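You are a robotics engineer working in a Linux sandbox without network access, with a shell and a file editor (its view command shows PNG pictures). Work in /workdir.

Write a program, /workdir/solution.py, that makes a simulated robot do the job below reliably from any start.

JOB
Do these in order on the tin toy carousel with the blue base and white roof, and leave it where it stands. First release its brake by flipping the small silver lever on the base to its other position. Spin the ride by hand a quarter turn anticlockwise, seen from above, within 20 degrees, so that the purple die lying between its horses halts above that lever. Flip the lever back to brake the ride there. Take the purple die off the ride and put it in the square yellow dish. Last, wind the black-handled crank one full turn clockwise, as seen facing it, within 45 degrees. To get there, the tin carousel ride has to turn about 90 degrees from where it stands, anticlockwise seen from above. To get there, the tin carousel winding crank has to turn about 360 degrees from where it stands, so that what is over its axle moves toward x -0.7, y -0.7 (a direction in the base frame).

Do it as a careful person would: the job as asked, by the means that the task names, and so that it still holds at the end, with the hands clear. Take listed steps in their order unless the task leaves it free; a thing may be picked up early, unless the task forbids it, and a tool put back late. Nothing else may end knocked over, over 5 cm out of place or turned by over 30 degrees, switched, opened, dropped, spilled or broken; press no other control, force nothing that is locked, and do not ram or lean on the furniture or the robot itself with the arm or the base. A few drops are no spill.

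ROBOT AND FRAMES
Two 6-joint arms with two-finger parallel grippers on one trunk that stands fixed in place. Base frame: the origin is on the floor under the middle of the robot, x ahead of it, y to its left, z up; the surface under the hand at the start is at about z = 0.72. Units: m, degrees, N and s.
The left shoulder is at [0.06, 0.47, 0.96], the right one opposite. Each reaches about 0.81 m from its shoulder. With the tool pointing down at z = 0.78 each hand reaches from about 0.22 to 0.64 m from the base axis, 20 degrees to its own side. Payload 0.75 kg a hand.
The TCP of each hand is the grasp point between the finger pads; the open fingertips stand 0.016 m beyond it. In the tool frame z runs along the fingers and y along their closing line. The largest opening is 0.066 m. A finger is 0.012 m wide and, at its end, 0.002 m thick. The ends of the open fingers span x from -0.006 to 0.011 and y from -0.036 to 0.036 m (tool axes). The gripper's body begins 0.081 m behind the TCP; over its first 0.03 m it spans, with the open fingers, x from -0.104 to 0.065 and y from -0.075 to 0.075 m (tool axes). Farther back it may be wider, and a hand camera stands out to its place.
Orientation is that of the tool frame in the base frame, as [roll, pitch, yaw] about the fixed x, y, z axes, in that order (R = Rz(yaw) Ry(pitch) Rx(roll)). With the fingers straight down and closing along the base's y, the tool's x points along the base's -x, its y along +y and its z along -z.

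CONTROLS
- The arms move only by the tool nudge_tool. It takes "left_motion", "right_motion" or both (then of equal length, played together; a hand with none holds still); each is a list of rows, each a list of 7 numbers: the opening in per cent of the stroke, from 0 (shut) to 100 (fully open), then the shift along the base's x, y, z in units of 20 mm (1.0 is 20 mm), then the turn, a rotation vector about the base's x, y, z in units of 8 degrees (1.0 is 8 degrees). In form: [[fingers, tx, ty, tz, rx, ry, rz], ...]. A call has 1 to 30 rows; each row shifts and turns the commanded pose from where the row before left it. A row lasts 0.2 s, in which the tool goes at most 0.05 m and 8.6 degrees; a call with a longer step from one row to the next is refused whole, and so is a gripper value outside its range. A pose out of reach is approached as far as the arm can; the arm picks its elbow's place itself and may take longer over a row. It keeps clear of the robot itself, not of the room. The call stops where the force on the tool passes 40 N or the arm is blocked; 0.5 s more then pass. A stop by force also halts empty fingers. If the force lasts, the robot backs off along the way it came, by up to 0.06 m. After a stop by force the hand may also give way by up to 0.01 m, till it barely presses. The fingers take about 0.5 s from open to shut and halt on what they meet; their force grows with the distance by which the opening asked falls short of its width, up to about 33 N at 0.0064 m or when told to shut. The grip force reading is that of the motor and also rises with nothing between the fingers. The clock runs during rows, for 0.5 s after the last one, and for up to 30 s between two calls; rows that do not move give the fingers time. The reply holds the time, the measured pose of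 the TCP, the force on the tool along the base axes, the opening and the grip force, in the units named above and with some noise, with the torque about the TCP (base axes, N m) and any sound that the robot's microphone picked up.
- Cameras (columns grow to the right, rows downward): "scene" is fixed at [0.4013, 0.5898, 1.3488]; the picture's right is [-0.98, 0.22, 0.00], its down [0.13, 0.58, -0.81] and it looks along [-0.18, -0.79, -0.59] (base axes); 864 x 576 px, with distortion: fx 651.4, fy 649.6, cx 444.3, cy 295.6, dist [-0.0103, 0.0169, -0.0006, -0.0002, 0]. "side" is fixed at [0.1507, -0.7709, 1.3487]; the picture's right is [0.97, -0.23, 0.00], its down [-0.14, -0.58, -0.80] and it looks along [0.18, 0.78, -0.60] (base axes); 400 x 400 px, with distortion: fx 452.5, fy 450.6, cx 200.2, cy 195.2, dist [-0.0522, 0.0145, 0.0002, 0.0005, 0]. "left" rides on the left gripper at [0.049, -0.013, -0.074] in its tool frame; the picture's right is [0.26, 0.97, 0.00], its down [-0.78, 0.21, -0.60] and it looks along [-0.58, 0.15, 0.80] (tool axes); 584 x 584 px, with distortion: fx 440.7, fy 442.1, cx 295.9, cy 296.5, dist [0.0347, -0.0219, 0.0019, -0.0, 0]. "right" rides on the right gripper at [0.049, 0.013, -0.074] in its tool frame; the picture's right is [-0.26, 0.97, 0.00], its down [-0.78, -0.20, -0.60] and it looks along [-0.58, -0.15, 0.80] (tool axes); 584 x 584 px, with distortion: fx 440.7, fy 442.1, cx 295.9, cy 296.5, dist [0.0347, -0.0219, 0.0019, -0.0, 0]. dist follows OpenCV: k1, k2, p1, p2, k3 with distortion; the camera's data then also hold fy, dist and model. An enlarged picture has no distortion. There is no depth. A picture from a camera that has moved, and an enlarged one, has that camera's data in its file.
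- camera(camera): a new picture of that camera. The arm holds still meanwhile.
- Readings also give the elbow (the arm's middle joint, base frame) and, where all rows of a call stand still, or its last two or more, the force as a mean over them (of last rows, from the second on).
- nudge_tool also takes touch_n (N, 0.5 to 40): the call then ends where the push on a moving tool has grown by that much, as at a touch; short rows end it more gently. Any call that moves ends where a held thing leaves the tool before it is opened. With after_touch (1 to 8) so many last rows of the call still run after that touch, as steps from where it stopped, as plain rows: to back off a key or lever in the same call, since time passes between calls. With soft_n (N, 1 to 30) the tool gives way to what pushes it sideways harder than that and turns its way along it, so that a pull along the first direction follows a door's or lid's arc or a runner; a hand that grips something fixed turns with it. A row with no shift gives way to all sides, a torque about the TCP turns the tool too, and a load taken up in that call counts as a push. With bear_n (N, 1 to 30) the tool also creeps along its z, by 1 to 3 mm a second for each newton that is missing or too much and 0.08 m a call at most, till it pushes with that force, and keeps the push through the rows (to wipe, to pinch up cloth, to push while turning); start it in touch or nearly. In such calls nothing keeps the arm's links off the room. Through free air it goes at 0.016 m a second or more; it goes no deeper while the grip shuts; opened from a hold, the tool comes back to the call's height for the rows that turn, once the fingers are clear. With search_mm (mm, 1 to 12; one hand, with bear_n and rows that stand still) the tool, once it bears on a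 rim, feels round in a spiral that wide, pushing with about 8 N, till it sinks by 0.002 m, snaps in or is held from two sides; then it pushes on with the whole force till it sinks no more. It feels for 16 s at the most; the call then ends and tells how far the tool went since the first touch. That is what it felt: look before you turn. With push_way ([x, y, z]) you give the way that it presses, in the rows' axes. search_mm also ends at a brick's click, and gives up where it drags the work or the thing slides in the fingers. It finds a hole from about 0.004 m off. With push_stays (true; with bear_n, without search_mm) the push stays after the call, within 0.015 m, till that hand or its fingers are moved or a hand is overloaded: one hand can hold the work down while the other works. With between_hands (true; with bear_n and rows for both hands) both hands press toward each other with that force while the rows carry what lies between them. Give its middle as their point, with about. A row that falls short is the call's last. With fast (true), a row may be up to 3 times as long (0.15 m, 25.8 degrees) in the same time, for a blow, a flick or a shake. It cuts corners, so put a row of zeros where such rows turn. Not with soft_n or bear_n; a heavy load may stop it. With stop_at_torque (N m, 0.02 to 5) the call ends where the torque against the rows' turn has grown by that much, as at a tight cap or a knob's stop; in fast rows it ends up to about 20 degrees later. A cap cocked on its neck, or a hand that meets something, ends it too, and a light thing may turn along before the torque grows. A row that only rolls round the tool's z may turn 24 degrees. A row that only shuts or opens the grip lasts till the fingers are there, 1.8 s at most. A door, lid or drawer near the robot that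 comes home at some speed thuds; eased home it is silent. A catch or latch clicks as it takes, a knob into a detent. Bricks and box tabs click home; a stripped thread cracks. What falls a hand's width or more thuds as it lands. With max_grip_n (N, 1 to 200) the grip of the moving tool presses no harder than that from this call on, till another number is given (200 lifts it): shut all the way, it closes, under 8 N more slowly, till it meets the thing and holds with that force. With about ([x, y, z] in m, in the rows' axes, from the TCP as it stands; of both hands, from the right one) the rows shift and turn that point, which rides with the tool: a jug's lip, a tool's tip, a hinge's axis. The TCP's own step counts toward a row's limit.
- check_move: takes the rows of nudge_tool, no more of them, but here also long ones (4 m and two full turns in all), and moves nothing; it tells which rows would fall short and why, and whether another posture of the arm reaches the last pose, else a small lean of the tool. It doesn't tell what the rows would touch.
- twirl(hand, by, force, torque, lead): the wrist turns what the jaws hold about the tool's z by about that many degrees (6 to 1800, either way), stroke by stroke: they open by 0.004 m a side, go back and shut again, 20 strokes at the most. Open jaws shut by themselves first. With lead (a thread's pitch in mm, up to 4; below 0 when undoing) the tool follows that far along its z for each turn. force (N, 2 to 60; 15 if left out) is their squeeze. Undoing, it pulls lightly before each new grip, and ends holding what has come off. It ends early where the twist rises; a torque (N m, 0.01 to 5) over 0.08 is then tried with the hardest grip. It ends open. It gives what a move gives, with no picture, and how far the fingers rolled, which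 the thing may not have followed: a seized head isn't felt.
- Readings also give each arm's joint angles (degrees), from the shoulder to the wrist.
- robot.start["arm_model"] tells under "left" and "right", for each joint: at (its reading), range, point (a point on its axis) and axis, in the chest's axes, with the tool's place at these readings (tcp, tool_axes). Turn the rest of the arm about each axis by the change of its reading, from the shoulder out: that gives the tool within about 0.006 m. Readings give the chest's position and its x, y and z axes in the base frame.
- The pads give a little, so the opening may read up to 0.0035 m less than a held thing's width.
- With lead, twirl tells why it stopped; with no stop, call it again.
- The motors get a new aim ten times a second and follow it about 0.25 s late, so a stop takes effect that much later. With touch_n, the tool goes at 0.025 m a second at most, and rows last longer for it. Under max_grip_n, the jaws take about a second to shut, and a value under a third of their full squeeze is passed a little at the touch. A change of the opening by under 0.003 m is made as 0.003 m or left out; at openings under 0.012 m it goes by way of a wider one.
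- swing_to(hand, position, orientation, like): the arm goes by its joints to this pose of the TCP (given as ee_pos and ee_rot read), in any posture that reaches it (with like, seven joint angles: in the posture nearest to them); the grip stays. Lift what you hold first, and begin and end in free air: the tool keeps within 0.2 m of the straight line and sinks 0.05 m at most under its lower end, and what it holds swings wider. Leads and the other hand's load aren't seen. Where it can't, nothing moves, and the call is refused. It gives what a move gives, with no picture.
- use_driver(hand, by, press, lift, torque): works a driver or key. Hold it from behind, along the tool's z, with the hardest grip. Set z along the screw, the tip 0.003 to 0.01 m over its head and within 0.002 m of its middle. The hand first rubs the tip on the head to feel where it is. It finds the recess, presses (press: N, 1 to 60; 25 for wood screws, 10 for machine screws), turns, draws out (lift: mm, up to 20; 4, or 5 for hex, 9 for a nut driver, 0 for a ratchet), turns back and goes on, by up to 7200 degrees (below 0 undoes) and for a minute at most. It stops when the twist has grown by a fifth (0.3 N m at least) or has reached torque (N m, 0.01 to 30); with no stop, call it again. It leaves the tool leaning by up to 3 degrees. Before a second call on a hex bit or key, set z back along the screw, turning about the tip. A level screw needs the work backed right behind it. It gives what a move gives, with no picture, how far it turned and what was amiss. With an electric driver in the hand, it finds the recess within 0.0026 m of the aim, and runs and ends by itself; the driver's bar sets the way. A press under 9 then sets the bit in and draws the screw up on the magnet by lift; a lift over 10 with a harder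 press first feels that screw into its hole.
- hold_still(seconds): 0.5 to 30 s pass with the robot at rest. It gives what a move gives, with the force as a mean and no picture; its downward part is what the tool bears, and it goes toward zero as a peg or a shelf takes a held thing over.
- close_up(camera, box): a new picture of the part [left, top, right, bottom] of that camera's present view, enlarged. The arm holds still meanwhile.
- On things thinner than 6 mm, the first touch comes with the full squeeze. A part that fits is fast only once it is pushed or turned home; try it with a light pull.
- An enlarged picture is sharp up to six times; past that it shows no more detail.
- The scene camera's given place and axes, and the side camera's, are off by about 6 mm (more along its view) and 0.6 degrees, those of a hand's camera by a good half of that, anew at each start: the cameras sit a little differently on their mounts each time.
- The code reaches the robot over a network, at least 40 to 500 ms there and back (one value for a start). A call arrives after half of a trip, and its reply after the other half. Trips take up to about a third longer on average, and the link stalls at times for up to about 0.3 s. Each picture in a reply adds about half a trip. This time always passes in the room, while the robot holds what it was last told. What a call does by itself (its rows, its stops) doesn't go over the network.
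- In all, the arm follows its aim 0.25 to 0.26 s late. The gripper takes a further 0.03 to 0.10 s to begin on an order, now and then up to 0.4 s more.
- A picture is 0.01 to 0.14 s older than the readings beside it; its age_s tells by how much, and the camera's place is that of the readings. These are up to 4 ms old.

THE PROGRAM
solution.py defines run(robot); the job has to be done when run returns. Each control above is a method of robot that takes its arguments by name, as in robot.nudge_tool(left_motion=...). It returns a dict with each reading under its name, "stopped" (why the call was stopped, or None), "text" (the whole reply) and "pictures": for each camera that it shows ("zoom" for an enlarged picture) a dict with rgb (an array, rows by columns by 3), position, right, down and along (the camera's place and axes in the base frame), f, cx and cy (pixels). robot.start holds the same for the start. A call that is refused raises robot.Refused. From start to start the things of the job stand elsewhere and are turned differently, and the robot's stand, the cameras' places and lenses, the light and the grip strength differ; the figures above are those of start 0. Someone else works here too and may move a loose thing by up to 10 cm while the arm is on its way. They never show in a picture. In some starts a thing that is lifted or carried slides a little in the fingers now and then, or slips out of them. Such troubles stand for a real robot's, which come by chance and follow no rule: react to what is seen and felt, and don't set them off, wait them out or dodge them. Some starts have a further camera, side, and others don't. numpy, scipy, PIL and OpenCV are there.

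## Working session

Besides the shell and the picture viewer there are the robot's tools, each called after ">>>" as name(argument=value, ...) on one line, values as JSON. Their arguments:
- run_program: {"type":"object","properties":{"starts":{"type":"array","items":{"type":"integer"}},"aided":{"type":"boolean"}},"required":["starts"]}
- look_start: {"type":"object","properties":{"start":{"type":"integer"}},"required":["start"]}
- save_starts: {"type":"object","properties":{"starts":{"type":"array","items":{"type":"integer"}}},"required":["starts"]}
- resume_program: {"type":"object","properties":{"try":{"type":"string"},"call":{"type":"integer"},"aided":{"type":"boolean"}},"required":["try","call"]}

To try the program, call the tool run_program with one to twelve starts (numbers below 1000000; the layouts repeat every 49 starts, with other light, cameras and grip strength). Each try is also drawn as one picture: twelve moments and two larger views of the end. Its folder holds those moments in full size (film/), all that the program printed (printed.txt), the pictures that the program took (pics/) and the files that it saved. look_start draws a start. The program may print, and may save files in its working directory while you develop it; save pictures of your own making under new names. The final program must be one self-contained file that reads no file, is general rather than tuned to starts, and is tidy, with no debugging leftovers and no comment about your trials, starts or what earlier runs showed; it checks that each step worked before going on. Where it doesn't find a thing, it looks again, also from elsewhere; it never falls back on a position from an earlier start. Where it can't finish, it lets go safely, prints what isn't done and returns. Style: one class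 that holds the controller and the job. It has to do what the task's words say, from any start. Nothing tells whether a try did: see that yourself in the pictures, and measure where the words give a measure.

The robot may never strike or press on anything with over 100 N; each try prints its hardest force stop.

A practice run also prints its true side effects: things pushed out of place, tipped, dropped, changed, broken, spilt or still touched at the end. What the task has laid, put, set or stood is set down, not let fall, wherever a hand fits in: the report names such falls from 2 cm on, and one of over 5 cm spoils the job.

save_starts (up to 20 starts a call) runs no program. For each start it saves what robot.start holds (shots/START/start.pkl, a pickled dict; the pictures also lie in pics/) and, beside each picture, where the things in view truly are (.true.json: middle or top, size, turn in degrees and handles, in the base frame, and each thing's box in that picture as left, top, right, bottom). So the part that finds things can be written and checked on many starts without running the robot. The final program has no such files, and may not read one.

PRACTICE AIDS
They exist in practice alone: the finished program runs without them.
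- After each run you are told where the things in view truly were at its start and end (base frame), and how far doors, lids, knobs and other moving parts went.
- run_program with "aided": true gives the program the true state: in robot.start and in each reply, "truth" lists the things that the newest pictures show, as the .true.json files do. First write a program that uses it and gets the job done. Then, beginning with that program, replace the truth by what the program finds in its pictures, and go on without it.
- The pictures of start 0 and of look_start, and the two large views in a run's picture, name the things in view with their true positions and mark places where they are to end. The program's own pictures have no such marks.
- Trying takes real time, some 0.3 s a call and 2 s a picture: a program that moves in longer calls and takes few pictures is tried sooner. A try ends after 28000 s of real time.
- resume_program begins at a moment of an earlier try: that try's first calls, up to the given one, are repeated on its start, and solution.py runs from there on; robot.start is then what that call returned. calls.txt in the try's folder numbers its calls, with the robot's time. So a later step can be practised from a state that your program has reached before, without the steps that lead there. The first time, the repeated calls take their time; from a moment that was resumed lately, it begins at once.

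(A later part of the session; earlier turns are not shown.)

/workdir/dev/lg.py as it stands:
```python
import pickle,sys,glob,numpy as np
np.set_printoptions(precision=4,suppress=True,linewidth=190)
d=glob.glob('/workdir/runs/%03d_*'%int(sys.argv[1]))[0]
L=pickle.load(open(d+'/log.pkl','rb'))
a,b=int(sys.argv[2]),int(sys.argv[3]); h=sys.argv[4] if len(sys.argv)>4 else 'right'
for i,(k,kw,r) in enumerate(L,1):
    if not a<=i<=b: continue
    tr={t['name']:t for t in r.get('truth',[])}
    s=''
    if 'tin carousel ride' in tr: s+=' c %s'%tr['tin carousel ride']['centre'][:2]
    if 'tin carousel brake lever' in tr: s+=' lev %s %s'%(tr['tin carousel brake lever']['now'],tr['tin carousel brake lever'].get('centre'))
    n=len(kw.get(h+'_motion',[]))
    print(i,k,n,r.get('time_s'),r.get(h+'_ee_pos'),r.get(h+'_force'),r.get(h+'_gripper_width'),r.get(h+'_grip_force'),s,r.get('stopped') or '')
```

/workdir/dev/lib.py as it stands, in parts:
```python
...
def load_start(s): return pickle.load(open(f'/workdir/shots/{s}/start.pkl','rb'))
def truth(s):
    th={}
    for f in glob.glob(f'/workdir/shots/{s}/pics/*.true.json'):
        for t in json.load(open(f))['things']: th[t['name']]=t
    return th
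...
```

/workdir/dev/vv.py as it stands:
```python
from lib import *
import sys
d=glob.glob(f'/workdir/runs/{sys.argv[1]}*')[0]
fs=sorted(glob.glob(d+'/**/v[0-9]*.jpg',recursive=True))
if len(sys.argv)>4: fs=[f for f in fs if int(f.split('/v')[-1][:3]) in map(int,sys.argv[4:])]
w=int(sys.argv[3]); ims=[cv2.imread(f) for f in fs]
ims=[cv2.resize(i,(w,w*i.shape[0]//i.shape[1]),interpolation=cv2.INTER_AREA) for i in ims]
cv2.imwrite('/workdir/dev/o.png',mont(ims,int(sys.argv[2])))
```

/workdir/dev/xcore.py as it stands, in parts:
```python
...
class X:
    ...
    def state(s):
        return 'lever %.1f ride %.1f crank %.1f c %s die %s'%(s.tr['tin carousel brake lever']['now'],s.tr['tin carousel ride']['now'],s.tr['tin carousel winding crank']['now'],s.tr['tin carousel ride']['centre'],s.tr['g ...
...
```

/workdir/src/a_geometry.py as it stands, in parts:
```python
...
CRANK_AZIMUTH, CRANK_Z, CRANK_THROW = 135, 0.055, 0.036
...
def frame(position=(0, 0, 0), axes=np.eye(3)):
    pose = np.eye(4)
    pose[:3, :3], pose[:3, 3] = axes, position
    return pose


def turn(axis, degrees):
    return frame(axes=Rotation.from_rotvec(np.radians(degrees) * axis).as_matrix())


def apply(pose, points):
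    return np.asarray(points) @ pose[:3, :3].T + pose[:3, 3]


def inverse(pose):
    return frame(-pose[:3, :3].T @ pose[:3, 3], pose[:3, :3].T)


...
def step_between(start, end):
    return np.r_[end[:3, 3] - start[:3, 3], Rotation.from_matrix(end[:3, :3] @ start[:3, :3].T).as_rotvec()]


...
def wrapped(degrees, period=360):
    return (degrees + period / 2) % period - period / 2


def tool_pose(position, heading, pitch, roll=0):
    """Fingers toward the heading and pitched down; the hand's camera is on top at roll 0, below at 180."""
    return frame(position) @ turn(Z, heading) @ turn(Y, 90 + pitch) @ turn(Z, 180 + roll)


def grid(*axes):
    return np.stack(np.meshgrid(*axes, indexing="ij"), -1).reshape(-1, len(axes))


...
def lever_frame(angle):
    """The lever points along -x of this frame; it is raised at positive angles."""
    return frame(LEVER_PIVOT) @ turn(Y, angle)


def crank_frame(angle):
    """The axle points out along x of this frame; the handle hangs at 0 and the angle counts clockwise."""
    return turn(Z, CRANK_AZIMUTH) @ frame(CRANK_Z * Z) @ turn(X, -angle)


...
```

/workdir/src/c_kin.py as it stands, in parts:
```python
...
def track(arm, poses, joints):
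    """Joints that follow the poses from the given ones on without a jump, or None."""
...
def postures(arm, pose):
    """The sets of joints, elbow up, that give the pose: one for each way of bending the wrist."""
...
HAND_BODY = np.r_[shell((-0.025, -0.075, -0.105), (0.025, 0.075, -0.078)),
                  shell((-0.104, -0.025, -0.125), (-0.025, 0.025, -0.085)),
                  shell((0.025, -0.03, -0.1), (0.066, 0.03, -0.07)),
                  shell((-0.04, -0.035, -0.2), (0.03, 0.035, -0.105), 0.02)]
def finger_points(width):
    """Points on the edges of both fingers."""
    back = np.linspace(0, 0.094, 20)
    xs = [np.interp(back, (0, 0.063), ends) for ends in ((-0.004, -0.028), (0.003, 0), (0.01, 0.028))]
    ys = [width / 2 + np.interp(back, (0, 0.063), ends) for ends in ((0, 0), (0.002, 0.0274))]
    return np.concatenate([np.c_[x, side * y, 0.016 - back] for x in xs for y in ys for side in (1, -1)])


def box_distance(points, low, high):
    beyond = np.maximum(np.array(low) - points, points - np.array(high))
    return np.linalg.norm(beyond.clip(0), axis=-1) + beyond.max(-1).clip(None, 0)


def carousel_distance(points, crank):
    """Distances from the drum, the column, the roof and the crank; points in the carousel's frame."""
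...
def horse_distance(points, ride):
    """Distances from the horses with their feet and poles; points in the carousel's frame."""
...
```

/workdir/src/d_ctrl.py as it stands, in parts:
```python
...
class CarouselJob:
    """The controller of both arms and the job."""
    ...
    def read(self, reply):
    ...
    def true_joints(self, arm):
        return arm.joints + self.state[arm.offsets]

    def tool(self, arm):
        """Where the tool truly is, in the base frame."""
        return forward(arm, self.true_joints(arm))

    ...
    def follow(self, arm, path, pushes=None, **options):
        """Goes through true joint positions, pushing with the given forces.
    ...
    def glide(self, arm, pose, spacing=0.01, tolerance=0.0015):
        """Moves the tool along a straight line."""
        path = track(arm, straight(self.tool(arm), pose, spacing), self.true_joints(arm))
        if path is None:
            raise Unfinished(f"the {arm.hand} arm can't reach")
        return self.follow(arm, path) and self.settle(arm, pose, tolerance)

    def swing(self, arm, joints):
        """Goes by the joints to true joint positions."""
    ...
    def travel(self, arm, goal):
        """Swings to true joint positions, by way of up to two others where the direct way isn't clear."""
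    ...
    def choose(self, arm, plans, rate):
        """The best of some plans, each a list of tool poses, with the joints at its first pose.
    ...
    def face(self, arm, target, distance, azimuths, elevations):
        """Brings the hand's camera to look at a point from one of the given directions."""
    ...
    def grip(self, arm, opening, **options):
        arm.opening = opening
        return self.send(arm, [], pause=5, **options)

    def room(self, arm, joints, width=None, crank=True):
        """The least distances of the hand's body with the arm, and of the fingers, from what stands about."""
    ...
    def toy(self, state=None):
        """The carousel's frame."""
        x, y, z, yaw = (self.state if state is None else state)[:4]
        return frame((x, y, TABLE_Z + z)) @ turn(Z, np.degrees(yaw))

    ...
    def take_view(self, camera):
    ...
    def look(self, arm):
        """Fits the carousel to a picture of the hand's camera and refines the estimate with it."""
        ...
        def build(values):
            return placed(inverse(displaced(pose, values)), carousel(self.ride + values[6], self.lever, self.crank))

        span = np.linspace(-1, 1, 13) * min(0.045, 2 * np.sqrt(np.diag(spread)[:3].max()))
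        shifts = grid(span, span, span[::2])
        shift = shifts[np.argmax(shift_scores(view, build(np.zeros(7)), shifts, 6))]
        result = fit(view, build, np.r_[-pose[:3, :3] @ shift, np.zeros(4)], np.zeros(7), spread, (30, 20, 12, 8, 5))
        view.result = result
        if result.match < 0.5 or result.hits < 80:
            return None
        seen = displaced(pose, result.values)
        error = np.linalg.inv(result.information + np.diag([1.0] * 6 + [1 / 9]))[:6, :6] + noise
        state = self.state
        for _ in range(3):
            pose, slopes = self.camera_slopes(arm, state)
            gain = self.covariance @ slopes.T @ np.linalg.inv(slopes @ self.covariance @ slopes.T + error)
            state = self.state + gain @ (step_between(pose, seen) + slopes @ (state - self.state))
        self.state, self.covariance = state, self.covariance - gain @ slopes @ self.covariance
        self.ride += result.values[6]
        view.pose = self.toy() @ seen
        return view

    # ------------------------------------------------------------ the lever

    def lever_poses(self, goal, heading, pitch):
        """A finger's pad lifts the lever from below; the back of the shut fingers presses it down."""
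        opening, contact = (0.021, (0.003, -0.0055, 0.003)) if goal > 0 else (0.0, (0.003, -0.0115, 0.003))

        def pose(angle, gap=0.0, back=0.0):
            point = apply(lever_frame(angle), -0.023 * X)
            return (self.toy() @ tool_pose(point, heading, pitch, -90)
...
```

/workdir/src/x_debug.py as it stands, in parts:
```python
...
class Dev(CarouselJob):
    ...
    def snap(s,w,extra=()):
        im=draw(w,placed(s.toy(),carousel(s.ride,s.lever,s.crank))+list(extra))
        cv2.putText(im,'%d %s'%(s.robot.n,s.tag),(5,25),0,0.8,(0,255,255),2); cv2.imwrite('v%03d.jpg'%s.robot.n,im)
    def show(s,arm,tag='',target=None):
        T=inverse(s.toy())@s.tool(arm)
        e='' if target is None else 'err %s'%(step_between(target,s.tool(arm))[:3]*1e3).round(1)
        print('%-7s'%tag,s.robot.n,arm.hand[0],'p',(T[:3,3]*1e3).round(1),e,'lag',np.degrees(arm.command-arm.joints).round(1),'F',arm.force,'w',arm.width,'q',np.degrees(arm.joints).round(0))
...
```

```bash
cd /workdir; cat dev/t16.py | head -40; cat > dev/core.py <<'E'
import sys,pickle,numpy as np
src=''.join(open('/workdir/src/'+f).read() for f in sys.argv_files) if hasattr(sys,'argv_files') else ''.join(open('/workdir/src/'+f).read() for f in ('a_geometry.py','b_vision.py','c_kin.py','d_ctrl.py'))
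exec(compile(src,'core','exec'))
np.set_printoptions(precision=4,suppress=True,linewidth=190)
import lib
def job(s,place=True):
    j=CarouselJob(SimpleNamespace(start=lib.load_start(s)))
    if place: j.state[:2]=lib.truth(s)['tin carousel ride']['centre'][:2]
    return j
E
cat > dev/t17.py <<'E'
from core import *
js=[job(s) for s in (19,0,5,29)]
for j in js: print(j.state[:2])
lev=grid(np.linspace(-.0275,0,12),(-.005,0,.005),(-.0025,.0025))
res=[]
for h,p,t,w in grid(range(30,70,5),range(23,42,3),range(0,50,10),(0.03,0.04,0.05)):
    def pose(angle,gap=0,back=0,dx=0.003,dz=0.004):
        point=apply(lever_frame(angle),(-0.0275,-0.005,-0.0025))
        return frame(-gap*lever_frame(angle)[:3,2])@tool_pose(point,h,p,-90-t)@frame((-dx,w/2,-dz-back))
    fp=finger_points(w)
    drum=min(carousel_distance(apply(pose(a,g),fp),0).min() for a,g in((-25,.006),(0,0),(25,0)))
    body=min(min(carousel_distance(P,0).min(),P[:,2].min(),horse_distance(P,0).min()) for P in [apply(pose(a,g),HAND_BODY) for a,g in((-25,.006),(0,0),(25,0))])
    # lever clearance in approach
    lc=min(box_distance(apply(inverse(lever_frame(-25))@pose(-25,.006,b),fp),(-.0275,-.005,-.0025),(0,.005,.0025)).min() for b in np.linspace(0,.03,16))
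    if drum>0.004 and body>0.006:
        ms=[]
        for j in js:
            arm=j.arms['right']; qs=postures(arm,j.toy()@pose(-25,.006))
            if not qs: ms.append((-1,0,0)); continue
            q=qs[0]; ms.append((j.room(arm,q,w)[0],np.degrees(abs(q[4])),np.degrees(q[2])))
        ms=np.array(ms)
        res.append((h,p,t,w,drum*1e3,body*1e3,lc*1e3,*(ms[:,0]*1e3),*ms[:,1],pose(0)[:3,1][1]))
res=np.array(res); np.set_printoptions(precision=2)
o=np.argsort(-np.minimum(np.minimum(res[:,4]*1.5,res[:,5]),res[:,7:11].min(1)))
print(res[o[:25]])
E
cd dev; time python3 t17.py
```

```text
import sys,pickle,time; sys.path.insert(0,'/workdir')
from solution import *
st=pickle.load(open('/workdir/shots/0/start.pkl','rb')); j=CarouselJob(SimpleNamespace(start=st)); R=j.arms['right']
j.state[:2]=.52,0
def hook(angle,side,back=0,W=.022):
    T=j.toy()@tool_pose(apply(lever_frame(angle),[-.023,0,0]),50,30,-90); up=np.sign(T[2,1])
    return T@frame([-.003,-up*side*(W/2-.006),-.003-back])
for T in (frame([0,0,.06])@hook(-25,0,.1),hook(-25,0)):
    for q in postures(R,T): print(np.degrees(q).round(),j.room(R,q))
for q in postures(R,frame([0,0,.06])@hook(-25,0,.1)):
    q1=q.copy(); q1[1]-=.4
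    print([np.round(j.room(R,x),3) for x in np.linspace(j.PARK,q1,8)],[np.round(j.room(R,x),3) for x in np.linspace(q1,q,4)])
[ 0.47 -0.05]
[0.52 0.  ]
[0.57 0.1 ]
[ 0.57 -0.1 ]
[[60.   35.   40.    0.04 12.18 18.33  3.79 18.33 18.33 18.33 18.33 34.5  24.06  5.18 32.49  0.7 ]
 [60.   35.   40.    0.05 12.18 20.09  3.79 20.09 20.09 20.09 20.09 33.74 23.37  4.45 31.88  0.7 ]
 [60.   32.   40.    0.04 12.16 18.5   3.96 18.5  18.5  18.5  18.5  39.66 29.   10.01 37.21  0.67]
 [60.   32.   40.    0.05 12.16 20.91  3.96 20.91 20.91 20.91 20.91 38.91 28.33  9.33 36.63  0.67]
 [55.   38.   40.    0.04 12.01 21.24  3.95 21.24 21.24 21.24 21.24 29.27 18.89  3.27 26.71  0.76]
 [55.   38.   40.    0.03 12.01 19.29  3.95 19.29 19.29 19.29 19.29 30.04 19.57  2.97 27.38  0.76]
 [55.   38.   40.    0.05 12.01 21.59  3.95 21.59 21.59 21.59 21.59 28.5  18.19  3.74 26.03  0.76]
 [50.   41.   30.    0.03 11.97 18.84  3.62 18.84 18.84 18.84 18.84 25.13 15.23  9.4  21.51  0.76]
 [50.   41.   30.    0.04 11.97 19.68  3.62 19.68 19.68 19.68 19.68 24.31 14.53 10.15 20.68  0.76]
 [50.   41.   30.    0.05 11.97 19.38  3.62 19.38 19.38 19.38 19.38 23.5  13.86 10.95 19.85  0.76]
 [55.   35.   30.    0.05 11.93 18.44  4.19 18.44 18.44 18.44 18.44 33.25 22.8   4.8  30.56  0.69]
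 [55.   35.   40.    0.05 11.87 24.05  4.14 20.85 24.05 24.05 24.05 33.63 23.17  5.26 30.96  0.73]
 [55.   35.   40.    0.04 11.87 22.03  4.14 22.03 22.03 22.03 22.03 34.4  23.85  5.66 31.62  0.73]
 [55.   35.   40.    0.03 11.87 20.41  4.14 20.41 20.41 20.41 20.41 35.17 24.54  6.13 32.28  0.73]
 [55.   38.   30.    0.05 12.1  17.75  4.01 17.75 17.75 17.75 17.75 28.11 17.81  3.56 25.65  0.72]
 [55.   32.   30.    0.04 11.77 18.2   4.37 18.2  18.2  18.2  18.2  39.26 28.55  9.87 36.24  0.66]
 [55.   32.   30.    0.05 11.77 19.74  4.37 19.41 19.74 19.74 19.74 38.4  27.78  9.21 35.5   0.66]
 [50.   41.   40.    0.03 11.77 20.03  3.58 20.03 20.03 20.03 20.03 25.31 15.43  9.51 21.7   0.8 ]
 [50.   41.   40.    0.04 11.77 19.56  3.58 19.56 19.56 19.56 19.56 24.59 14.84 10.25 20.97  0.8 ]
 [50.   41.   40.    0.05 11.77 20.03  3.58 20.03 20.03 20.03 20.03 23.88 14.26 11.03 20.23  0.8 ]
 [50.   38.   30.    0.04 11.75 21.28  3.84 21.28 21.28 21.28 21.28 29.28 19.23  8.13 25.72  0.73]
 [50.   38.   30.    0.03 11.75 20.28  3.84 20.28 20.28 20.28 20.28 30.12 19.97  7.83 26.54  0.73]
 [50.   38.   30.    0.05 11.75 22.19  3.84 22.19 22.19 22.19 22.19 28.45 18.51  8.53 24.9   0.73]
 [55.   32.   40.    0.05 11.75 25.13  4.3  17.54 25.13 25.13 25.13 38.76 28.14  9.61 35.91  0.7 ]
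 [65.   26.   40.    0.05 11.81 17.47  3.77 17.47 17.47 17.47 17.47 49.36 38.63 20.2  46.73  0.58]]
real	0m14.997s
user	0m14.981s
sys	0m0.132s
```

```bash
cd /workdir/src; python3 - <<'E'
s=open('d_ctrl.py').read()
i=s.index("    # ------------------------------------------------------------ the lever")
open('d_ctrl.py','w').write(s[:i])
open('f_job.py','w').write(s[i:])
E
cat > mk.sh <<'E'
#!/bin/bash
cd /workdir/src; cat a_geometry.py b_vision.py c_kin.py d_ctrl.py f_job.py x_debug.py $1 > ../solution.py; python -m py_compile ../solution.py
E
sed -i "s/'c_kin.py','d_ctrl.py'))/'c_kin.py','d_ctrl.py','f_job.py'))/" ../dev/core.py
sed -i "s/runs\/{sys.argv\[1\]}\*/runs\/{int(sys.argv[1]):03d}_{os.environ.get(\"S\",\"\") and \"start\"+os.environ[\"S\"] or \"*\"}/; s/^import sys/import sys,os/" ../dev/vv.py; cat ../dev/vv.py | head -4
cat > ../dev/t18.py <<'E'
from core import *
js=[job(s) for s in (19,0,5,29)]
for j in js:
    print(j.state[:2]); arm=j.arms['left']; res=[]
    for p,lean,roll in grid(range(35,80,5),(-30,-15,0,15,30),(0,180)):
        def pose(a,back=0):
            hub=crank_frame(0); point=apply(crank_frame(a),(0.175,0,-CRANK_THROW))
            return j.toy()@frame(point,(hub@turn(X,lean)@tool_pose((0,0,0),180,p,roll))[:3,:3])@frame((-0.003,0,-0.006-back))
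        for q in postures(arm,pose(0)):
            path=track(arm,[pose(a) for a in range(15,361,15)],q)
            if path is None: continue
            path=np.array([q]+path)
            r=np.min([j.room(arm,x,0.02,False) for x in path[::3]],0); r0=j.room(arm,q,0.036,False)
            slack=np.min([path-arm.limits[:,0],arm.limits[:,1]-path])
            res.append((p,lean,roll,r[0]*1e3,r[1]*1e3,r0[1]*1e3,np.degrees(np.abs(path[:,4]).min()),np.degrees(slack),*np.degrees(q),*np.degrees(np.ptp(path,axis=0))))
    res=np.array(res); np.set_printoptions(precision=0)
    o=np.argsort(-np.minimum(res[:,3]*1.5,res[:,6]))
    print(res[o[:8]]); np.set_printoptions(precision=2)
E
cd ../dev; python3 t18.py
```

```text
from lib import *
import sys,os
d=glob.glob(f'/workdir/runs/{int(sys.argv[1]):03d}_{os.environ.get("S","") and "start"+os.environ["S"] or "*"}')[0]
fs=sorted(glob.glob(d+'/**/v[0-9]*.jpg',recursive=True))
[ 0.47 -0.05]
[[  65.   30.    0.   25.    3.   -1.   26.   31.   43.   39.  109.   82.   28.  111.   10.   11.    1.   18.    7.   20.]
 [  65.   30.    0.   25.    3.   -1.   26.   31.   43.   39.  109.  -98.  -28.  -69.   10.   11.    1.   18.    7.   20.]
 [  70.   30.    0.   16.    3.   -1.   30.   30.   42.   40.  105.   67.   32.  125.   10.   10.    1.   13.    7.   16.]
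 [  70.   30.    0.   16.    3.   -1.   30.   30.   42.   40.  105. -113.  -32.  -55.   10.   10.    1.   13.    7.   16.]
 [  50.   30.  180.   19.    2.   -2.   24.   31.   45.   39.  118.  131.   31. -115.   12.   13.    2.   23.    7.   20.]
 [  50.   30.  180.   19.    2.   -2.   24.   31.   45.   39.  118.  -49.  -31.   65.   12.   13.    2.   23.    7.   20.]
 [  60.   30.  180.   19.    2.   -2.   24.   31.   43.   39.  112.   97.   27.  -83.   11.   11.    1.   22.    6.   22.]
 [  60.   30.  180.   19.    2.   -2.   24.   31.   43.   39.  112.  -83.  -27.   97.   11.   11.    1.   22.    6.   22.]]
[0.52 0.  ]
[[  65.  -30.    0.   25.    3.   -1.   33.   29.   59.   40.  106.  109.  -35.   69.   10.   11.    5.   14.    8.   15.]
 [  65.  -30.    0.   25.    3.   -1.   33.   29.   59.   40.  106.  -71.   35. -111.   10.   11.    5.   14.    8.   15.]
 [  65.   30.    0.   25.    3.   -1.   32.   30.   33.   40.  107. -107.  -34.  -69.   10.   11.    4.   14.    7.   15.]
 [  65.   30.    0.   25.    3.   -1.   32.   30.   33.   40.  107.   73.   34.  111.   10.   11.    4.   14.    7.   15.]
 [  60.  -30.    0.   28.    2.   -2.   31.   30.   59.   40.  110.   95.  -33.   82.   10.   11.    5.   17.    7.   17.]
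 [  60.  -30.    0.   28.    2.   -2.   31.   30.   59.   40.  110.  -85.   33.  -98.   10.   11.    5.   17.    7.   17.]
 [  55.  -30.  180.   26.    2.   -2.   30.   30.   59.   40.  112.   82.  -33.  -86.   11.   12.    5.   20.    6.   19.]
 [  55.  -30.  180.   26.    2.   -2.   30.   30.   59.   40.  112.  -98.   33.   94.   11.   12.    5.   20.    6.   19.]]
[0.57 0.1 ]
[[  60.   30.    0.   28.    2.   -2.   38.   30.   16.   40.  110.   74.   40.   96.    9.   12.    9.   15.    7.   14.]
 [  60.   30.    0.   28.    2.   -2.   38.   30.   16.   40.  110. -106.  -40.  -84.    9.   12.    9.   15.    7.   14.]
 [  55.   30.  180.   26.    2.   -2.   38.   30.   16.   40.  112.   84.   40.  -93.   10.   12.    9.   17.    6.   16.]
 [  55.   30.  180.   26.    2.   -2.   38.   30.   16.   40.  112.  -96.  -40.   87.   10.   12.    9.   17.    6.   16.]
 [  65.   30.    0.   25.    3.   -1.   40.   29.   17.   40.  106.   63.   42.  106.    9.   11.    9.   12.    9.   12.]
 [  65.   30.    0.   25.    3.   -1.   40.   29.   17.   40.  106. -117.  -42.  -74.    9.   11.    9.   12.    9.   12.]
 [  50.   30.  180.   19.    2.   -2.   38.   30.   16.   40.  115.   95.   41. -105.   10.   13.    9.   18.    5.   17.]
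 [  50.   30.  180.   19.    2.   -2.   38.   30.   16.   40.  115.  -85.  -41.   75.   10.   13.    9.   18.    5.   17.]]
[ 0.57 -0.1 ]
[[  65.  -30.    0.   25.    3.   -1.   43.   15.   60.   55.   73.  129.  -45.   44.    8.    9.    7.    6.    9.    8.]
 [  65.  -30.    0.   25.    3.   -1.   43.   15.   60.   55.   73.  -51.   45. -136.    8.    9.    7.    6.    9.    8.]
 [  60.  -30.    0.   28.    2.   -2.   37.   16.   60.   53.   78.  120.  -39.   52.    8.    9.    7.    8.    8.    9.]
 [  60.  -30.    0.   28.    2.   -2.   37.   16.   60.   53.   78.  -60.   39. -128.    8.    9.    7.    8.    8.    9.]
 [  65.   30.    0.   25.    3.   -1.   36.   17.   39.   53.   78. -125.  -37.  -41.    8.    9.    3.    7.    8.   10.]
 [  65.   30.    0.   25.    3.   -1.   36.   17.   39.   53.   78.   55.   37.  139.    8.    9.    3.    7.    8.   10.]
 [  55.  -30.  180.   26.    2.   -2.   33.   17.   60.   53.   81.  110.  -35. -119.    8.   10.    6.   11.    8.   11.]
 [  55.  -30.  180.   26.    2.   -2.   33.   17.   60.   53.   81.  -70.   35.   61.    8.   10.    6.   11.    8.   11.]]
```

```bash
cd /workdir/src; cat > e9.py <<'E'
def exp(j):
    c=j.robot.tr['tin carousel ride']['centre']; j.state[:2]=c[:2]
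    R,L=j.arms['right'],j.arms['left']
    for a in (R,L): j.swing(a,j.PARK)
    arm=L
    mid=apply(j.toy(),[0,0,.11])
    print(j.face(L,mid,.38,(150,165,180),(20,30))); j.show(L,'face'); j.look(L)
    def make(p,lean,roll):
        axes=(crank_frame(0)@turn(X,lean)@tool_pose((0,0,0),180,p,roll))[:3,:3]
        def pose(a,back=0):
            return j.toy()@frame(apply(crank_frame(a),(0.175,0,-CRANK_THROW)),axes)@frame((-0.003,0,-0.007-back))
        return SimpleNamespace(pose=pose,name=(p,lean,roll),poses=[pose(0,.1),pose(0),pose(90),pose(180),pose(270)])
    plans=[make(p,l,0) for p in (55,60,65) for l in (-20,20)]
    merit,plan,q=j.choose(L,plans,lambda plan,path:min(.025,*[j.room(L,x,.034,False)[0] for x in path[::3]]))
    print(merit,plan.name,np.degrees(q).round())
    j.grip(L,.036); j.travel(L,q); j.look(L)
    j.glide(L,plan.pose(0,.04),tolerance=.003); j.look(L)
    j.glide(L,plan.pose(0,0),.006,tolerance=.002); j.show(L,'at',plan.pose(0)); j.look(L)
    j.grip(L,0,max_grip_n=15); j.show(L,'grip',plan.pose(0)); print(j.reply['left_grip_force'])
    def where():
        p=apply(inverse(j.toy()@crank_frame(0)),apply(j.tool(L),(0.003,0,0.007)))
        return np.degrees(np.arctan2(-p[1],-p[2])),np.hypot(p[1],p[2]),p[0]
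    ang=0
    for k in range(18):
        a,r,x=where(); ang+=wrapped(a-ang)
        print('   a %.1f r %.1f x %.1f'%(ang,r*1e3,x*1e3),j.robot.truth()[22:])
        if ang>352: break
        As=np.linspace(ang,min(360,ang+30),5)[1:]
        path=track(L,[plan.pose(a) for a in As],j.true_joints(L))
        j.follow(L,path,[3*-(j.toy()@crank_frame(a))[:3,1] for a in As])
        print(j.robot.n,'F',L.force,'w',L.width,j.reply['left_grip_force'],'lag',np.degrees(L.command-L.joints).round(1))
        if k%3==1: j.crank=j.robot.tr['tin carousel winding crank']['now']; j.snap(j.take_view('left'))
    j.grip(L,.036); j.glide(L,plan.pose(0,.1),tolerance=.02); j.crank=0; j.look(L)
E
./mk.sh e9.py; python3 -c "
import sys; sys.path.insert(0,'/workdir/dev')
import lib,json
for k,v in lib.truth(0).items(): print(json.dumps(v)[:700])
" | grep -i "carousel\|die\|dish"
```

```text
{"name": "tin carousel brake lever", "centre": [0.38, 0.001, 0.763], "handles": [[0.374, 0.001, 0.761]], "moves": "turns", "axis": [0.0, 1.0, 0.0], "pivot": [0.394, 0.001, 0.77], "now": -0.0, "shut_open": [0.0, 50.0], "box": [144, 153, 159, 183]}
{"name": "tin carousel ride", "centre": [0.52, 0.0, 0.95], "moves": "turns", "axis": [0.0, 0.0, 1.0], "pivot": [0.52, 0.0, 0.828], "now": 0.0, "shut_open": [0.0, 360.0], "box": [-4, 224, 259, 553]}
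{"name": "game die", "centre": [0.524, 0.049, 0.843], "size": [0.018, 0.018, 0.018], "yaw": -129.0, "tilt": 0, "foot_top_z": [0.834, 0.852], "box": [176, 333, 196, 356]}
{"name": "finished badge dish", "centre": [0.428, -0.324, 0.732], "size": [0.12, 0.12, 0.025], "yaw": -7.0, "tilt": 0, "foot_top_z": [0.72, 0.745]}
{"name": "tin carousel winding crank", "centre": [0.404, 0.116, 0.744], "handles": [[0.398, 0.122, 0.739]], "moves": "turns", "axis": [0.71, -0.71, 0.0], "pivot": [0.43, 0.09, 0.775], "now": -0.0, "shut_open": [0.0, 360.0], "box": [241, 173, 302, 236]}
{"name": "tin carousel", "centre": [0.52, 0.0, 0.773], "size": [0.256, 0.256, 0.106], "yaw": -135.0, "tilt": 0, "foot_top_z": [0.72, 0.826], "box": [125, 167, 272, 393]}
```

>>> run_program(starts=[0], aided=true)

```text
start 0: the program ran to its end; ended at 57 s after 39 calls; force stops 0; side effects: none; picture: runs/013_start0/film.png
truly, at the start (base frame, m): tin carousel brake lever middle [0.38, 0.001, 0.763], turned to -0.0 degrees (shut 0.0, open 50.0); tin carousel ride middle [0.52, 0.0, 0.95], turned to 0.0 degrees (shut 0.0, open 360.0); game die middle [0.524, 0.049, 0.843], turned -129.0 degrees; finished badge dish middle [0.428, -0.324, 0.732], turned -7.0 degrees; tin carousel winding crank middle [0.404, 0.116, 0.744], turned to -0.0 degrees (shut 0.0, open 360.0); tin carousel middle [0.52, 0.0, 0.773], turned -135.0 degrees
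truly, at the end (base frame, m): tin carousel brake lever middle [0.393, 0.044, 0.763], turned to -0.0 degrees (shut 0.0, open 50.0); tin carousel ride middle [0.531, 0.02, 0.95], turned to 1.0 degrees (shut 0.0, open 360.0); game die middle [0.542, 0.068, 0.843], turned -136.0 degrees; finished badge dish middle [0.428, -0.324, 0.732], turned -7.0 degrees; tin carousel winding crank middle [0.436, 0.154, 0.744], turned to 1.6 degrees (shut 0.0, open 360.0); tin carousel middle [0.531, 0.02, 0.773], turned -144.0 degrees; toy truck middle [0.33, -0.56, 0.733], turned -140.0 degrees; toy van middle [0.78, 0.195, 0.839], turned -7.0 degrees; toy truck middle [0.78, 0.07, 0.837], turned 8.0 degrees
truly, parts that move: tin carousel brake lever turns from 0 (shut) to 50 (open) degrees: -0 at the start, -0 to -0 on the way, -0 at the end; tin carousel ride turns from 0 (shut) to 360 (open) degrees: 0 at the start, 0 to 1 on the way, 1 at the end; tin carousel winding crank turns from 0 (shut) to 360 (open) degrees: -0 at the start, -0 to 1.6 on the way, 1.6 at the end
5.   37.  109.  -64.   25. -111.]
12.1
   a -2.9 r 37.0 x 176.3 .3 crank 0.0 c [0.521, 0.0] die [0.525, 0.049, 0.843]
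18 F [  5.4 -14.9  -7.9] w 0.021 12.8 lag [-0.9 -2.9  0.5 -0.4  0.2  0.9]
   a 20.2 r 39.7 x 177.2 .3 crank 1.5 c [0.523, 0.005] die [0.53, 0.054, 0.843]
19 F [ 11.1 -15.4 -18.4] w 0.0215 13.3 lag [-0.6 -3.8 -0.1  0.5  0.1  0.1]
   a 38.1 r 45.4 x 182.3 .3 crank 1.6 c [0.524, 0.013] die [0.532, 0.062, 0.843]
21 F [ 11.1 -14.3 -24.7] w 0.0215 14.2 lag [-0.5 -3.8 -0.  -0.5  0.5  1.3]
   a 50.5 r 40.9 x 182.1 .3 crank 1.6 c [0.53, 0.009] die [0.537, 0.061, 0.848]
22 F [ 10.  -14.5 -23.4] w 0.0217 14.6 lag [-0.5 -3.7 -0.1  0.2  0.3  0.5]
   a 63.2 r 37.0 x 180.5 .3 crank 1.6 c [0.536, 0.004] die [0.54, 0.058, 0.853]
   STOPPED 23 stopped in row 6 (left hand): the held thing left the tool; the commanded pose is now the measured one
23 F [-0.6  2.2 -0.9] w 0.0 16.0 lag [0. 0. 0. 0. 0. 0.]
   a 94.5 r 37.8 x 176.8 .0 crank 1.6 c [0.531, 0.02] die [0.542, 0.068, 0.843]
25 F [ -0.1   2.4 -10.8] w 0.0 16.7 lag [-0.2 -1.6 -0.2  0.1 -0.3 -0.3]
   a 139.6 r 38.6 x 170.5 .0 crank 1.6 c [0.531, 0.02] die [0.542, 0.068, 0.843]
26 F [-1.   3.4 -9.7] w 0.0 16.9 lag [ 0.1 -1.6 -0.2  0.1  0.2 -0.1]
   a 179.0 r 41.0 x 171.8 .0 crank 1.6 c [0.531, 0.02] die [0.542, 0.068, 0.843]
27 F [-6.6 11.5  4. ] w 0.0 16.3 lag [ 0.5  0.7 -0.3 -0.1  0.3  0.5]
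   a 206.5 r 43.4 x 172.1 .0 crank 1.6 c [0.531, 0.02] die [0.542, 0.068, 0.843]
29 F [-7.  11.5  5.3] w 0.0 16.2 lag [ 0.3  0.8 -0.4 -0.2 -0.1  0.3]
   a 231.0 r 40.3 x 174.2 .0 crank 1.6 c [0.531, 0.02] die [0.542, 0.068, 0.843]
30 F [-6.3 11.9  6.3] w 0.0 16.5 lag [ 0.2  0.8 -0.5  0.1 -0.2 -0.2]
   a 254.3 r 36.4 x 175.5 .0 crank 1.6 c [0.531, 0.02] die [0.542, 0.068, 0.843]
31 F [-5.2  9.   6.8] w 0.0 16.4 lag [-0.   0.9 -0.4 -0.1 -0.2  0.1]
   a 277.8 r 32.5 x 175.0 .0 crank 1.6 c [0.531, 0.02] die [0.542, 0.068, 0.843]
33 F [-1.1 -2.   6. ] w 0.0 16.2 lag [-0.1  0.9  0.2 -0.1 -0.3  0.2]
   a 305.1 r 29.6 x 176.2 .0 crank 1.6 c [0.531, 0.02] die [0.542, 0.068, 0.843]
34 F [ 1.3 -4.   5.7] w 0.0 16.9 lag [-0.   0.9  0.1  0.5 -0.1 -0.3]
   a 340.2 r 27.8 x 174.5 .0 crank 1.6 c [0.531, 0.02] die [0.542, 0.068, 0.843]
35 F [ 1.5 -4.6  4.3] w 0.0 16.6 lag [-0.1  0.7  0.1  0.3 -0.2 -0.2]
   a 372.6 r 29.8 x 174.4 .0 crank 1.6 c [0.531, 0.02] die [0.542, 0.068, 0.843]
look 39 l  match 0.07 hits 4 jump [ 0.   0.6 -0. ] [ 0.1 -0.2 -0. ] ride -0.0 TRUE lever -0.0 ride 1.0 crank 1.6 c [0.531, 0.02] die [0.542, 0.068, 0.843]
```

```bash
cd /workdir; head -c 1500 runs/013_start0/printed.txt; python3 dev/vv.py 13 4 450;  python3 dev/lg.py 13 12 24 left
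```

```text
True
face    3 l p [-210.3  127.3  269.7]  lag [ 0.1  0.   0.1 -0.1 -0.7 -0.2] F [ 1.7 -1.5  8.1] w 0.066 q [ 59.  -5. 118. -21.  34.  40.]
look 4 l  match 0.87 hits 353 jump [ 0.2 -0.3 -0.5] [ 3. -2. -5.] ride -0.0 TRUE lever -0.0 ride 0.0 crank -0.0 c [0.52, 0.0] die [0.524, 0.049, 0.843]
0.022728296231603794 (65, -20, 0) [  62.   21.  117.  -51.   33. -126.]
look 10 l  match 0.63 hits 32 jump [-0.   0.4 -0.4] [ 0.2 -0.2 -0. ] ride -0.0 TRUE lever -0.0 ride 0.0 crank -0.0 c [0.52, 0.0] die [0.524, 0.049, 0.843]
look 12 l  match 0.63 hits 46 jump [ 0.  -0.4  0.2] [ 0.  -0.2 -0.1] ride -0.0 TRUE lever -0.0 ride 0.0 crank -0.0 c [0.52, 0.0] die [0.524, 0.049, 0.843]
at      15 l p [-128.6  125.7   23.9] err [ 0.4 -0.8  0.2] lag [ 0.1 -2.1  0.6 -0.2  0.2  0. ] F [  8.8 -10.6  -9.1] w 0.0357 q [  55.   37.  109.  -64.   25. -111.]
look 16 l  match 0.62 hits 53 jump [ 0.4  0.2 -0. ] [ 0.  -0.1  0. ] ride -0.0 TRUE lever -0.0 ride 0.0 crank -0.0 c [0.52, 0.0] die [0.524, 0.049, 0.843]
grip    17 l p [-131.2  126.2   22.8] err [-2.2 -0.4 -0.9] lag [-0.1 -2.   0.2 -0.1  0.2 -0.2] F [ 4.7 -7.2 -1.9] w 0.021 q [  55.   37.  109.  -64.   25. -111.]
12.1
   a -2.9 r 37.0 x 176.3 .3 crank 0.0 c [0.521, 0.0] die [0.525, 0.049, 0.843]
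18 F [  5.4 -14.9  -7.9] w 0.021 12.8 lag [-0.9 -2.9  0.5 -0.4  0.2  0.9]
   a 20.2 r 39.7 x 177.2 .3 crank 1.5 c [0.523, 0.005] die [0.53, 0.054, 0.843]
19 F [ 11.1 -15.4 -18.4] w 0.0215 13.3 lag [-0.6 -3.8 -0.1  0.5  0.1  0.1]
   a 38.1 r 45.4 x 182.3 .3 cr12 camera 0 None None None None None  c [0.52, 0.0] lev -0.0 [0.38, 0.001, 0.763] 
13 nudge_tool 9 19.4 [0.3911, 0.128, 0.7435] [-6.7, 8.6, 8.5] 0.036 0.1  c [0.52, 0.0] lev -0.0 [0.38, 0.001, 0.763] 
14 nudge_tool 3 20.6 [0.3912, 0.1277, 0.7432] [6.4, -9.6, -6.5] 0.036 0.0  c [0.52, 0.0] lev -0.0 [0.38, 0.001, 0.763] 
15 nudge_tool 3 21.8 [0.3904, 0.1287, 0.7427] [8.8, -10.6, -9.1] 0.0357 0.1  c [0.52, 0.0] lev -0.0 [0.38, 0.001, 0.763] 
16 camera 0 None None None None None  c [0.52, 0.0] lev -0.0 [0.38, 0.001, 0.763] 
17 nudge_tool 5 24.7 [0.3878, 0.1291, 0.7416] [4.7, -7.2, -1.9] 0.021 12.1  c [0.521, 0.0] lev -0.0 [0.381, 0.003, 0.763] 
18 nudge_tool 6 26.5 [0.398, 0.1409, 0.7414] [5.4, -14.9, -7.9] 0.021 12.8  c [0.523, 0.005] lev -0.0 [0.384, 0.014, 0.763] 
19 nudge_tool 6 28.3 [0.4039, 0.1545, 0.7429] [11.1, -15.4, -18.4] 0.0215 13.3  c [0.524, 0.013] lev -0.0 [0.385, 0.029, 0.764] 
20 camera 0 None None None None None  c [0.524, 0.013] lev -0.0 [0.385, 0.029, 0.764] 
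21 nudge_tool 6 30.3 [0.407, 0.157, 0.7529] [11.1, -14.3, -24.7] 0.0215 14.2  c [0.53, 0.009] lev -0.0 [0.387, 0.031, 0.772] 
22 nudge_tool 6 32.1 [0.4092, 0.157, 0.7621] [10.0, -14.5, -23.4] 0.0217 14.6  c [0.536, 0.004] lev -0.0 [0.389, 0.03, 0.779] 
23 nudge_tool 6 34.6 [0.4145, 0.1573, 0.7817] [-0.6, 2.2, -0.9] 0.0 16.0  c [0.531, 0.02] lev -0.0 [0.393, 0.044, 0.763] stopped in row 6 (left hand): the held thing left the tool; the commanded pose is now the measured one
24 camera 0 None None None None None  c [0.531, 0.02] lev -0.0 [0.393, 0.044, 0.763] 
```

View /workdir/dev/o.png

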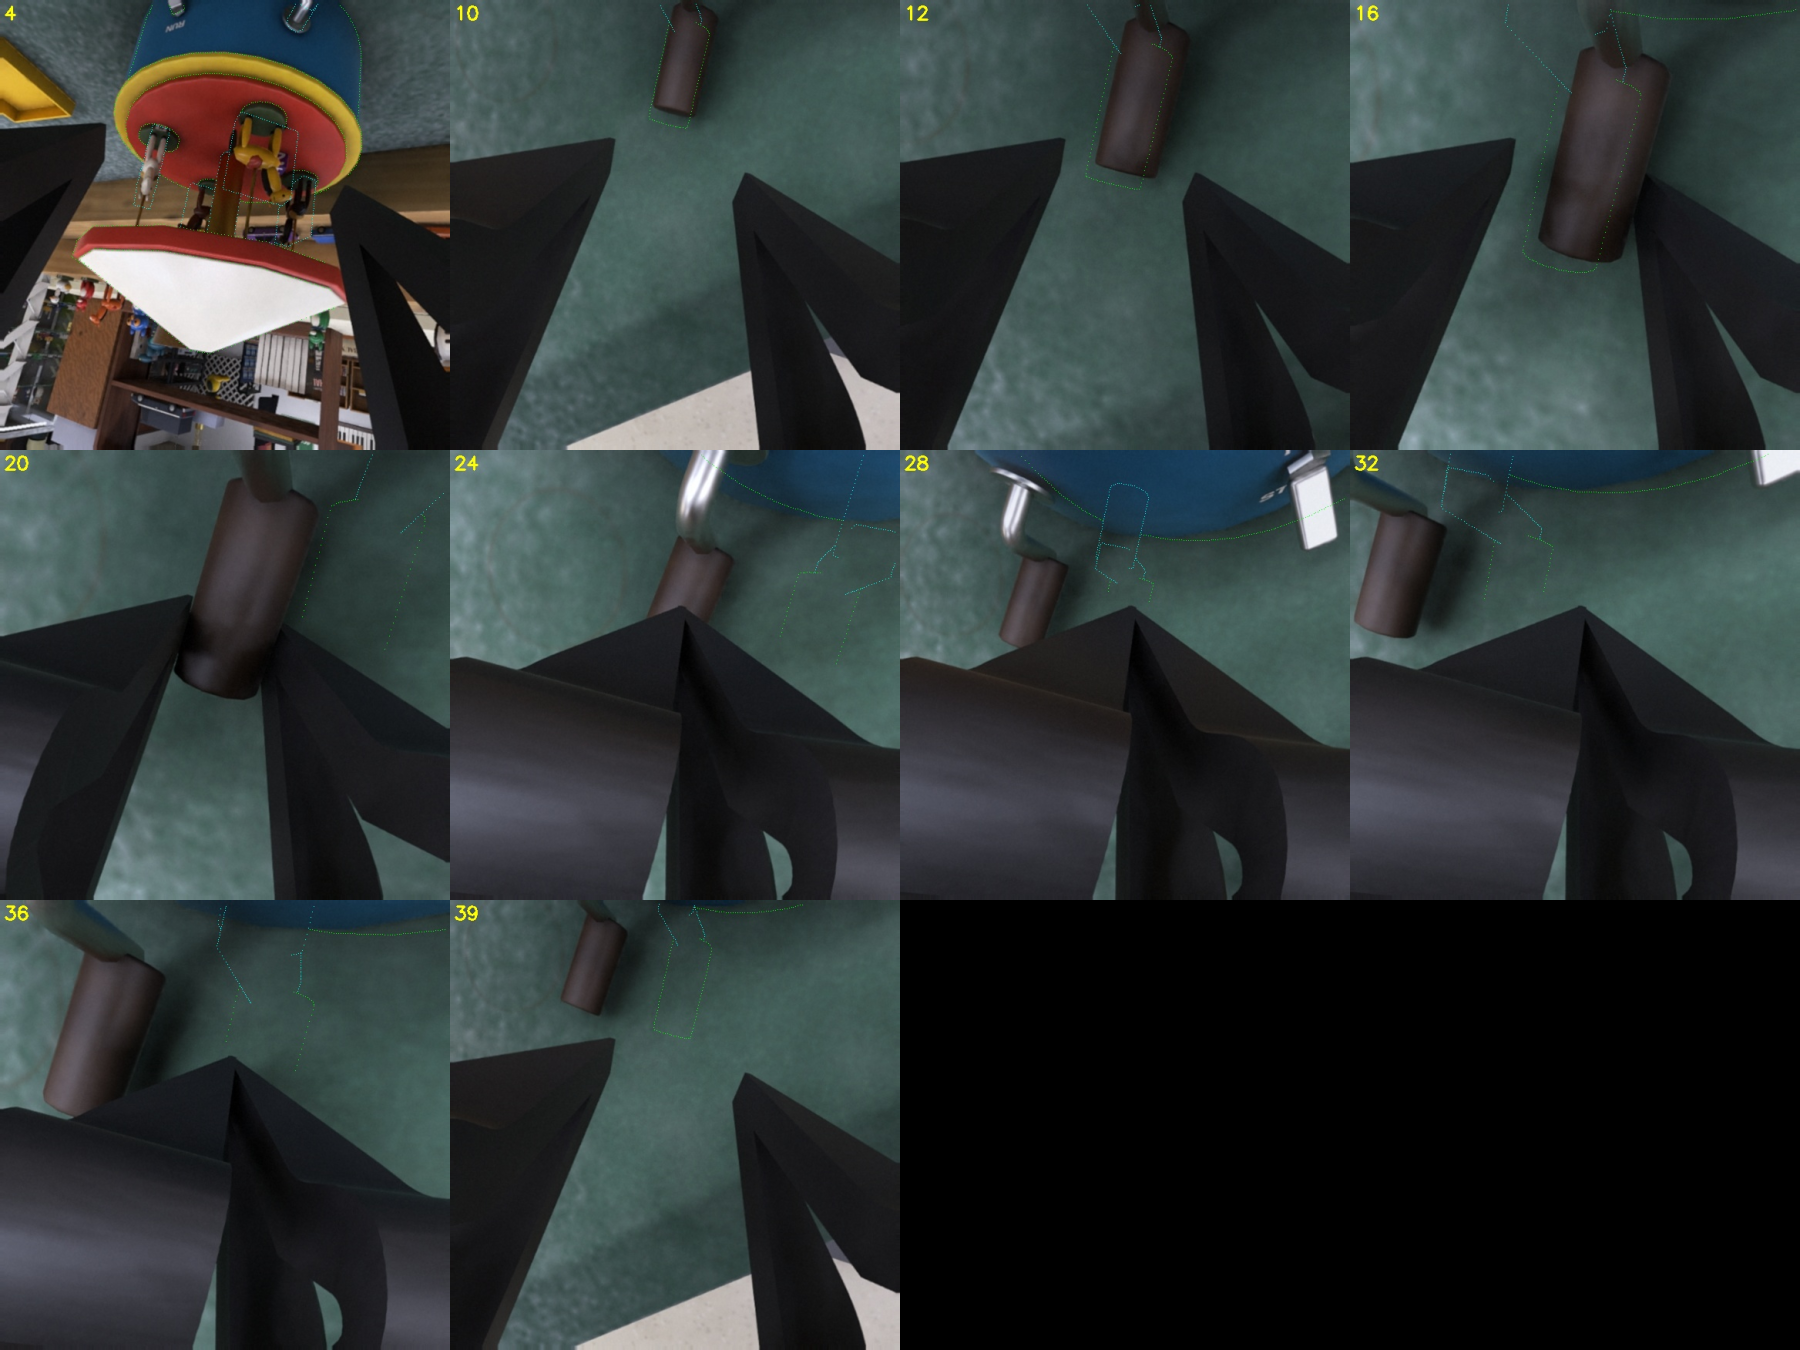

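```bash
cd /workdir/src; sed -i 's/result.hits < 80/result.hits < 25/' d_ctrl.py; python3 - <<'E'
s=open('e9.py').read()
i=s.index("    j.grip(L,0,max_grip_n=15)")
s=s[:i]+'''    for a in (10,20,30,40,50,60):
        path=track(L,[plan.pose(a)],j.true_joints(L))
        j.follow(L,path,[1*-(j.toy()@crank_frame(a))[:3,1]])
        print(j.robot.n,a,'F',L.force,'w',L.width,j.reply['left_grip_force'],'err',(step_between(plan.pose(a),j.tool(L))[:3]*1e3).round(1),j.robot.truth()[22:])
        if a%20==0: j.crank=j.robot.tr['tin carousel winding crank']['now']; j.snap(j.take_view('left'))
    j.glide(L,plan.pose(60,.1),tolerance=.02); print(j.robot.truth()); j.read(j.robot.hold_still(seconds=3)); j.crank=j.robot.tr['tin carousel winding crank']['now'];  j.look(L)
'''
open('e10.py','w').write(s)
E
./mk.sh e10.py
```

```text
(no output)
```

>>> run_program(starts=[0], aided=true)

```text
start 0: the program ran to its end; ended at 35 s after 26 calls; force stops 0; side effects: none; picture: runs/014_start0/film.png
truly, at the start (base frame, m): tin carousel brake lever middle [0.38, 0.001, 0.763], turned to -0.0 degrees (shut 0.0, open 50.0); tin carousel ride middle [0.52, 0.0, 0.95], turned to 0.0 degrees (shut 0.0, open 360.0); game die middle [0.524, 0.049, 0.843], turned -129.0 degrees; finished badge dish middle [0.428, -0.324, 0.732], turned -7.0 degrees; tin carousel winding crank middle [0.404, 0.116, 0.744], turned to -0.0 degrees (shut 0.0, open 360.0); tin carousel middle [0.52, 0.0, 0.773], turned -135.0 degrees
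truly, at the end (base frame, m): tin carousel brake lever middle [0.386, 0.018, 0.763], turned to -0.0 degrees (shut 0.0, open 50.0); tin carousel ride middle [0.526, 0.006, 0.95], turned to 0.1 degrees (shut 0.0, open 360.0); game die middle [0.533, 0.054, 0.843], turned -133.0 degrees; finished badge dish middle [0.428, -0.324, 0.732], turned -7.0 degrees; tin carousel winding crank middle [0.419, 0.131, 0.744], turned to 0.5 degrees (shut 0.0, open 360.0); tin carousel middle [0.526, 0.006, 0.773], turned -140.0 degrees; toy truck middle [0.33, -0.56, 0.733], turned -140.0 degrees; toy van middle [0.78, 0.195, 0.839], turned -7.0 degrees; toy truck middle [0.78, 0.07, 0.837], turned 8.0 degrees
truly, parts that move: tin carousel brake lever turns from 0 (shut) to 50 (open) degrees: -0 at the start, -0 to -0 on the way, -0 at the end; tin carousel ride turns from 0 (shut) to 360 (open) degrees: 0 at the start, 0 to 0.1 on the way, 0.1 at the end; tin carousel winding crank turns from 0 (shut) to 360 (open) degrees: -0 at the start, -0 to 0.5 on the way, 0.5 at the end
True
face    3 l p [-209.7  127.1  269.6]  lag [ 0.3 -0.   0.2 -0.4 -0.5  0.4] F [ 1.5 -1.7  8. ] w 0.066 q [ 59.  -5. 117. -20.  34.  40.]
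look 4 l  match 0.87 hits 353 jump [ 0.3 -0.2 -0.6] [ 3.  -2.1 -5. ] ride -0.0 TRUE lever -0.0 ride 0.0 crank -0.0 c [0.52, 0.0] die [0.524, 0.049, 0.843]
0.022737941618577534 (65, -20, 0) [  62.   21.  117.  -51.   33. -126.]
look 10 l  match 0.65 hits 33 jump [-0.8  4.1 -2.6] [ 0.8  0.7 -0. ] ride -0.0 TRUE lever -0.0 ride 0.0 crank -0.0 c [0.52, 0.0] die [0.524, 0.049, 0.843]
look 12 l  match 0.60 hits 40 jump [ 1.4  0.7 -1.2] [ 0.1 -0.2  0.1] ride -0.0 TRUE lever -0.0 ride 0.0 crank -0.0 c [0.52, 0.0] die [0.524, 0.049, 0.843]
at      13 l p [-128.3  125.7   23.1] err [ 0.7 -0.9 -0.7] lag [-0.1 -0.3 -0.5 -0.9 -0.1  0.7] F [-6.7  8.7  8.5] w 0.036 q [  55.   38.  108.  -64.   25. -111.]
look 14 l  match 0.63 hits 72 jump [1.1 0.3 2.2] [-0.2 -0.1  0.3] ride -0.0 TRUE lever -0.0 ride 0.0 crank -0.0 c [0.52, 0.0] die [0.524, 0.049, 0.843]
15 10 F [ 5.3 -9.  -7.6] w 0.036 0.0 err [ 2.2 -0.1  0.2] .0 crank 0.0 c [0.52, 0.0] die [0.524, 0.049, 0.843]
16 20 F [  5.2 -15.  -10.5] w 0.0365 1.1 err [-1.9 -3.3 -2.5] .0 crank 0.0 c [0.52, 0.0] die [0.524, 0.049, 0.843]
18 30 F [  2.7 -10.9 -12.3] w 0.0365 1.6 err [-4.  -4.1 -4.3] .0 crank 0.3 c [0.521, 0.001] die [0.525, 0.05, 0.843]
19 40 F [  6.1 -15.2 -16.4] w 0.0365 1.8 err [-4.3 -2.8 -6.4] .0 crank 0.4 c [0.522, 0.003] die [0.528, 0.051, 0.843]
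21 50 F [  6.2 -14.8 -15.3] w 0.0365 2.2 err [-4.8 -0.7 -7.3] .0 crank 0.4 c [0.524, 0.005] die [0.531, 0.053, 0.843]
22 60 F [  6.4 -12.8 -15. ] w 0.0365 2.0 err [-5.5 -0.7 -6.5] .1 crank 0.4 c [0.525, 0.006] die [0.533, 0.054, 0.843]
TRUE lever -0.0 ride 0.1 crank 0.5 c [0.526, 0.006] die [0.533, 0.054, 0.843]
look 26 l  match 0.14 hits 9 jump [0.3 0.  0. ] [ 0.1 -0.1 -0. ] ride -0.0 TRUE lever -0.0 ride 0.1 crank 0.5 c [0.526, 0.006] die [0.533, 0.054, 0.843]
```

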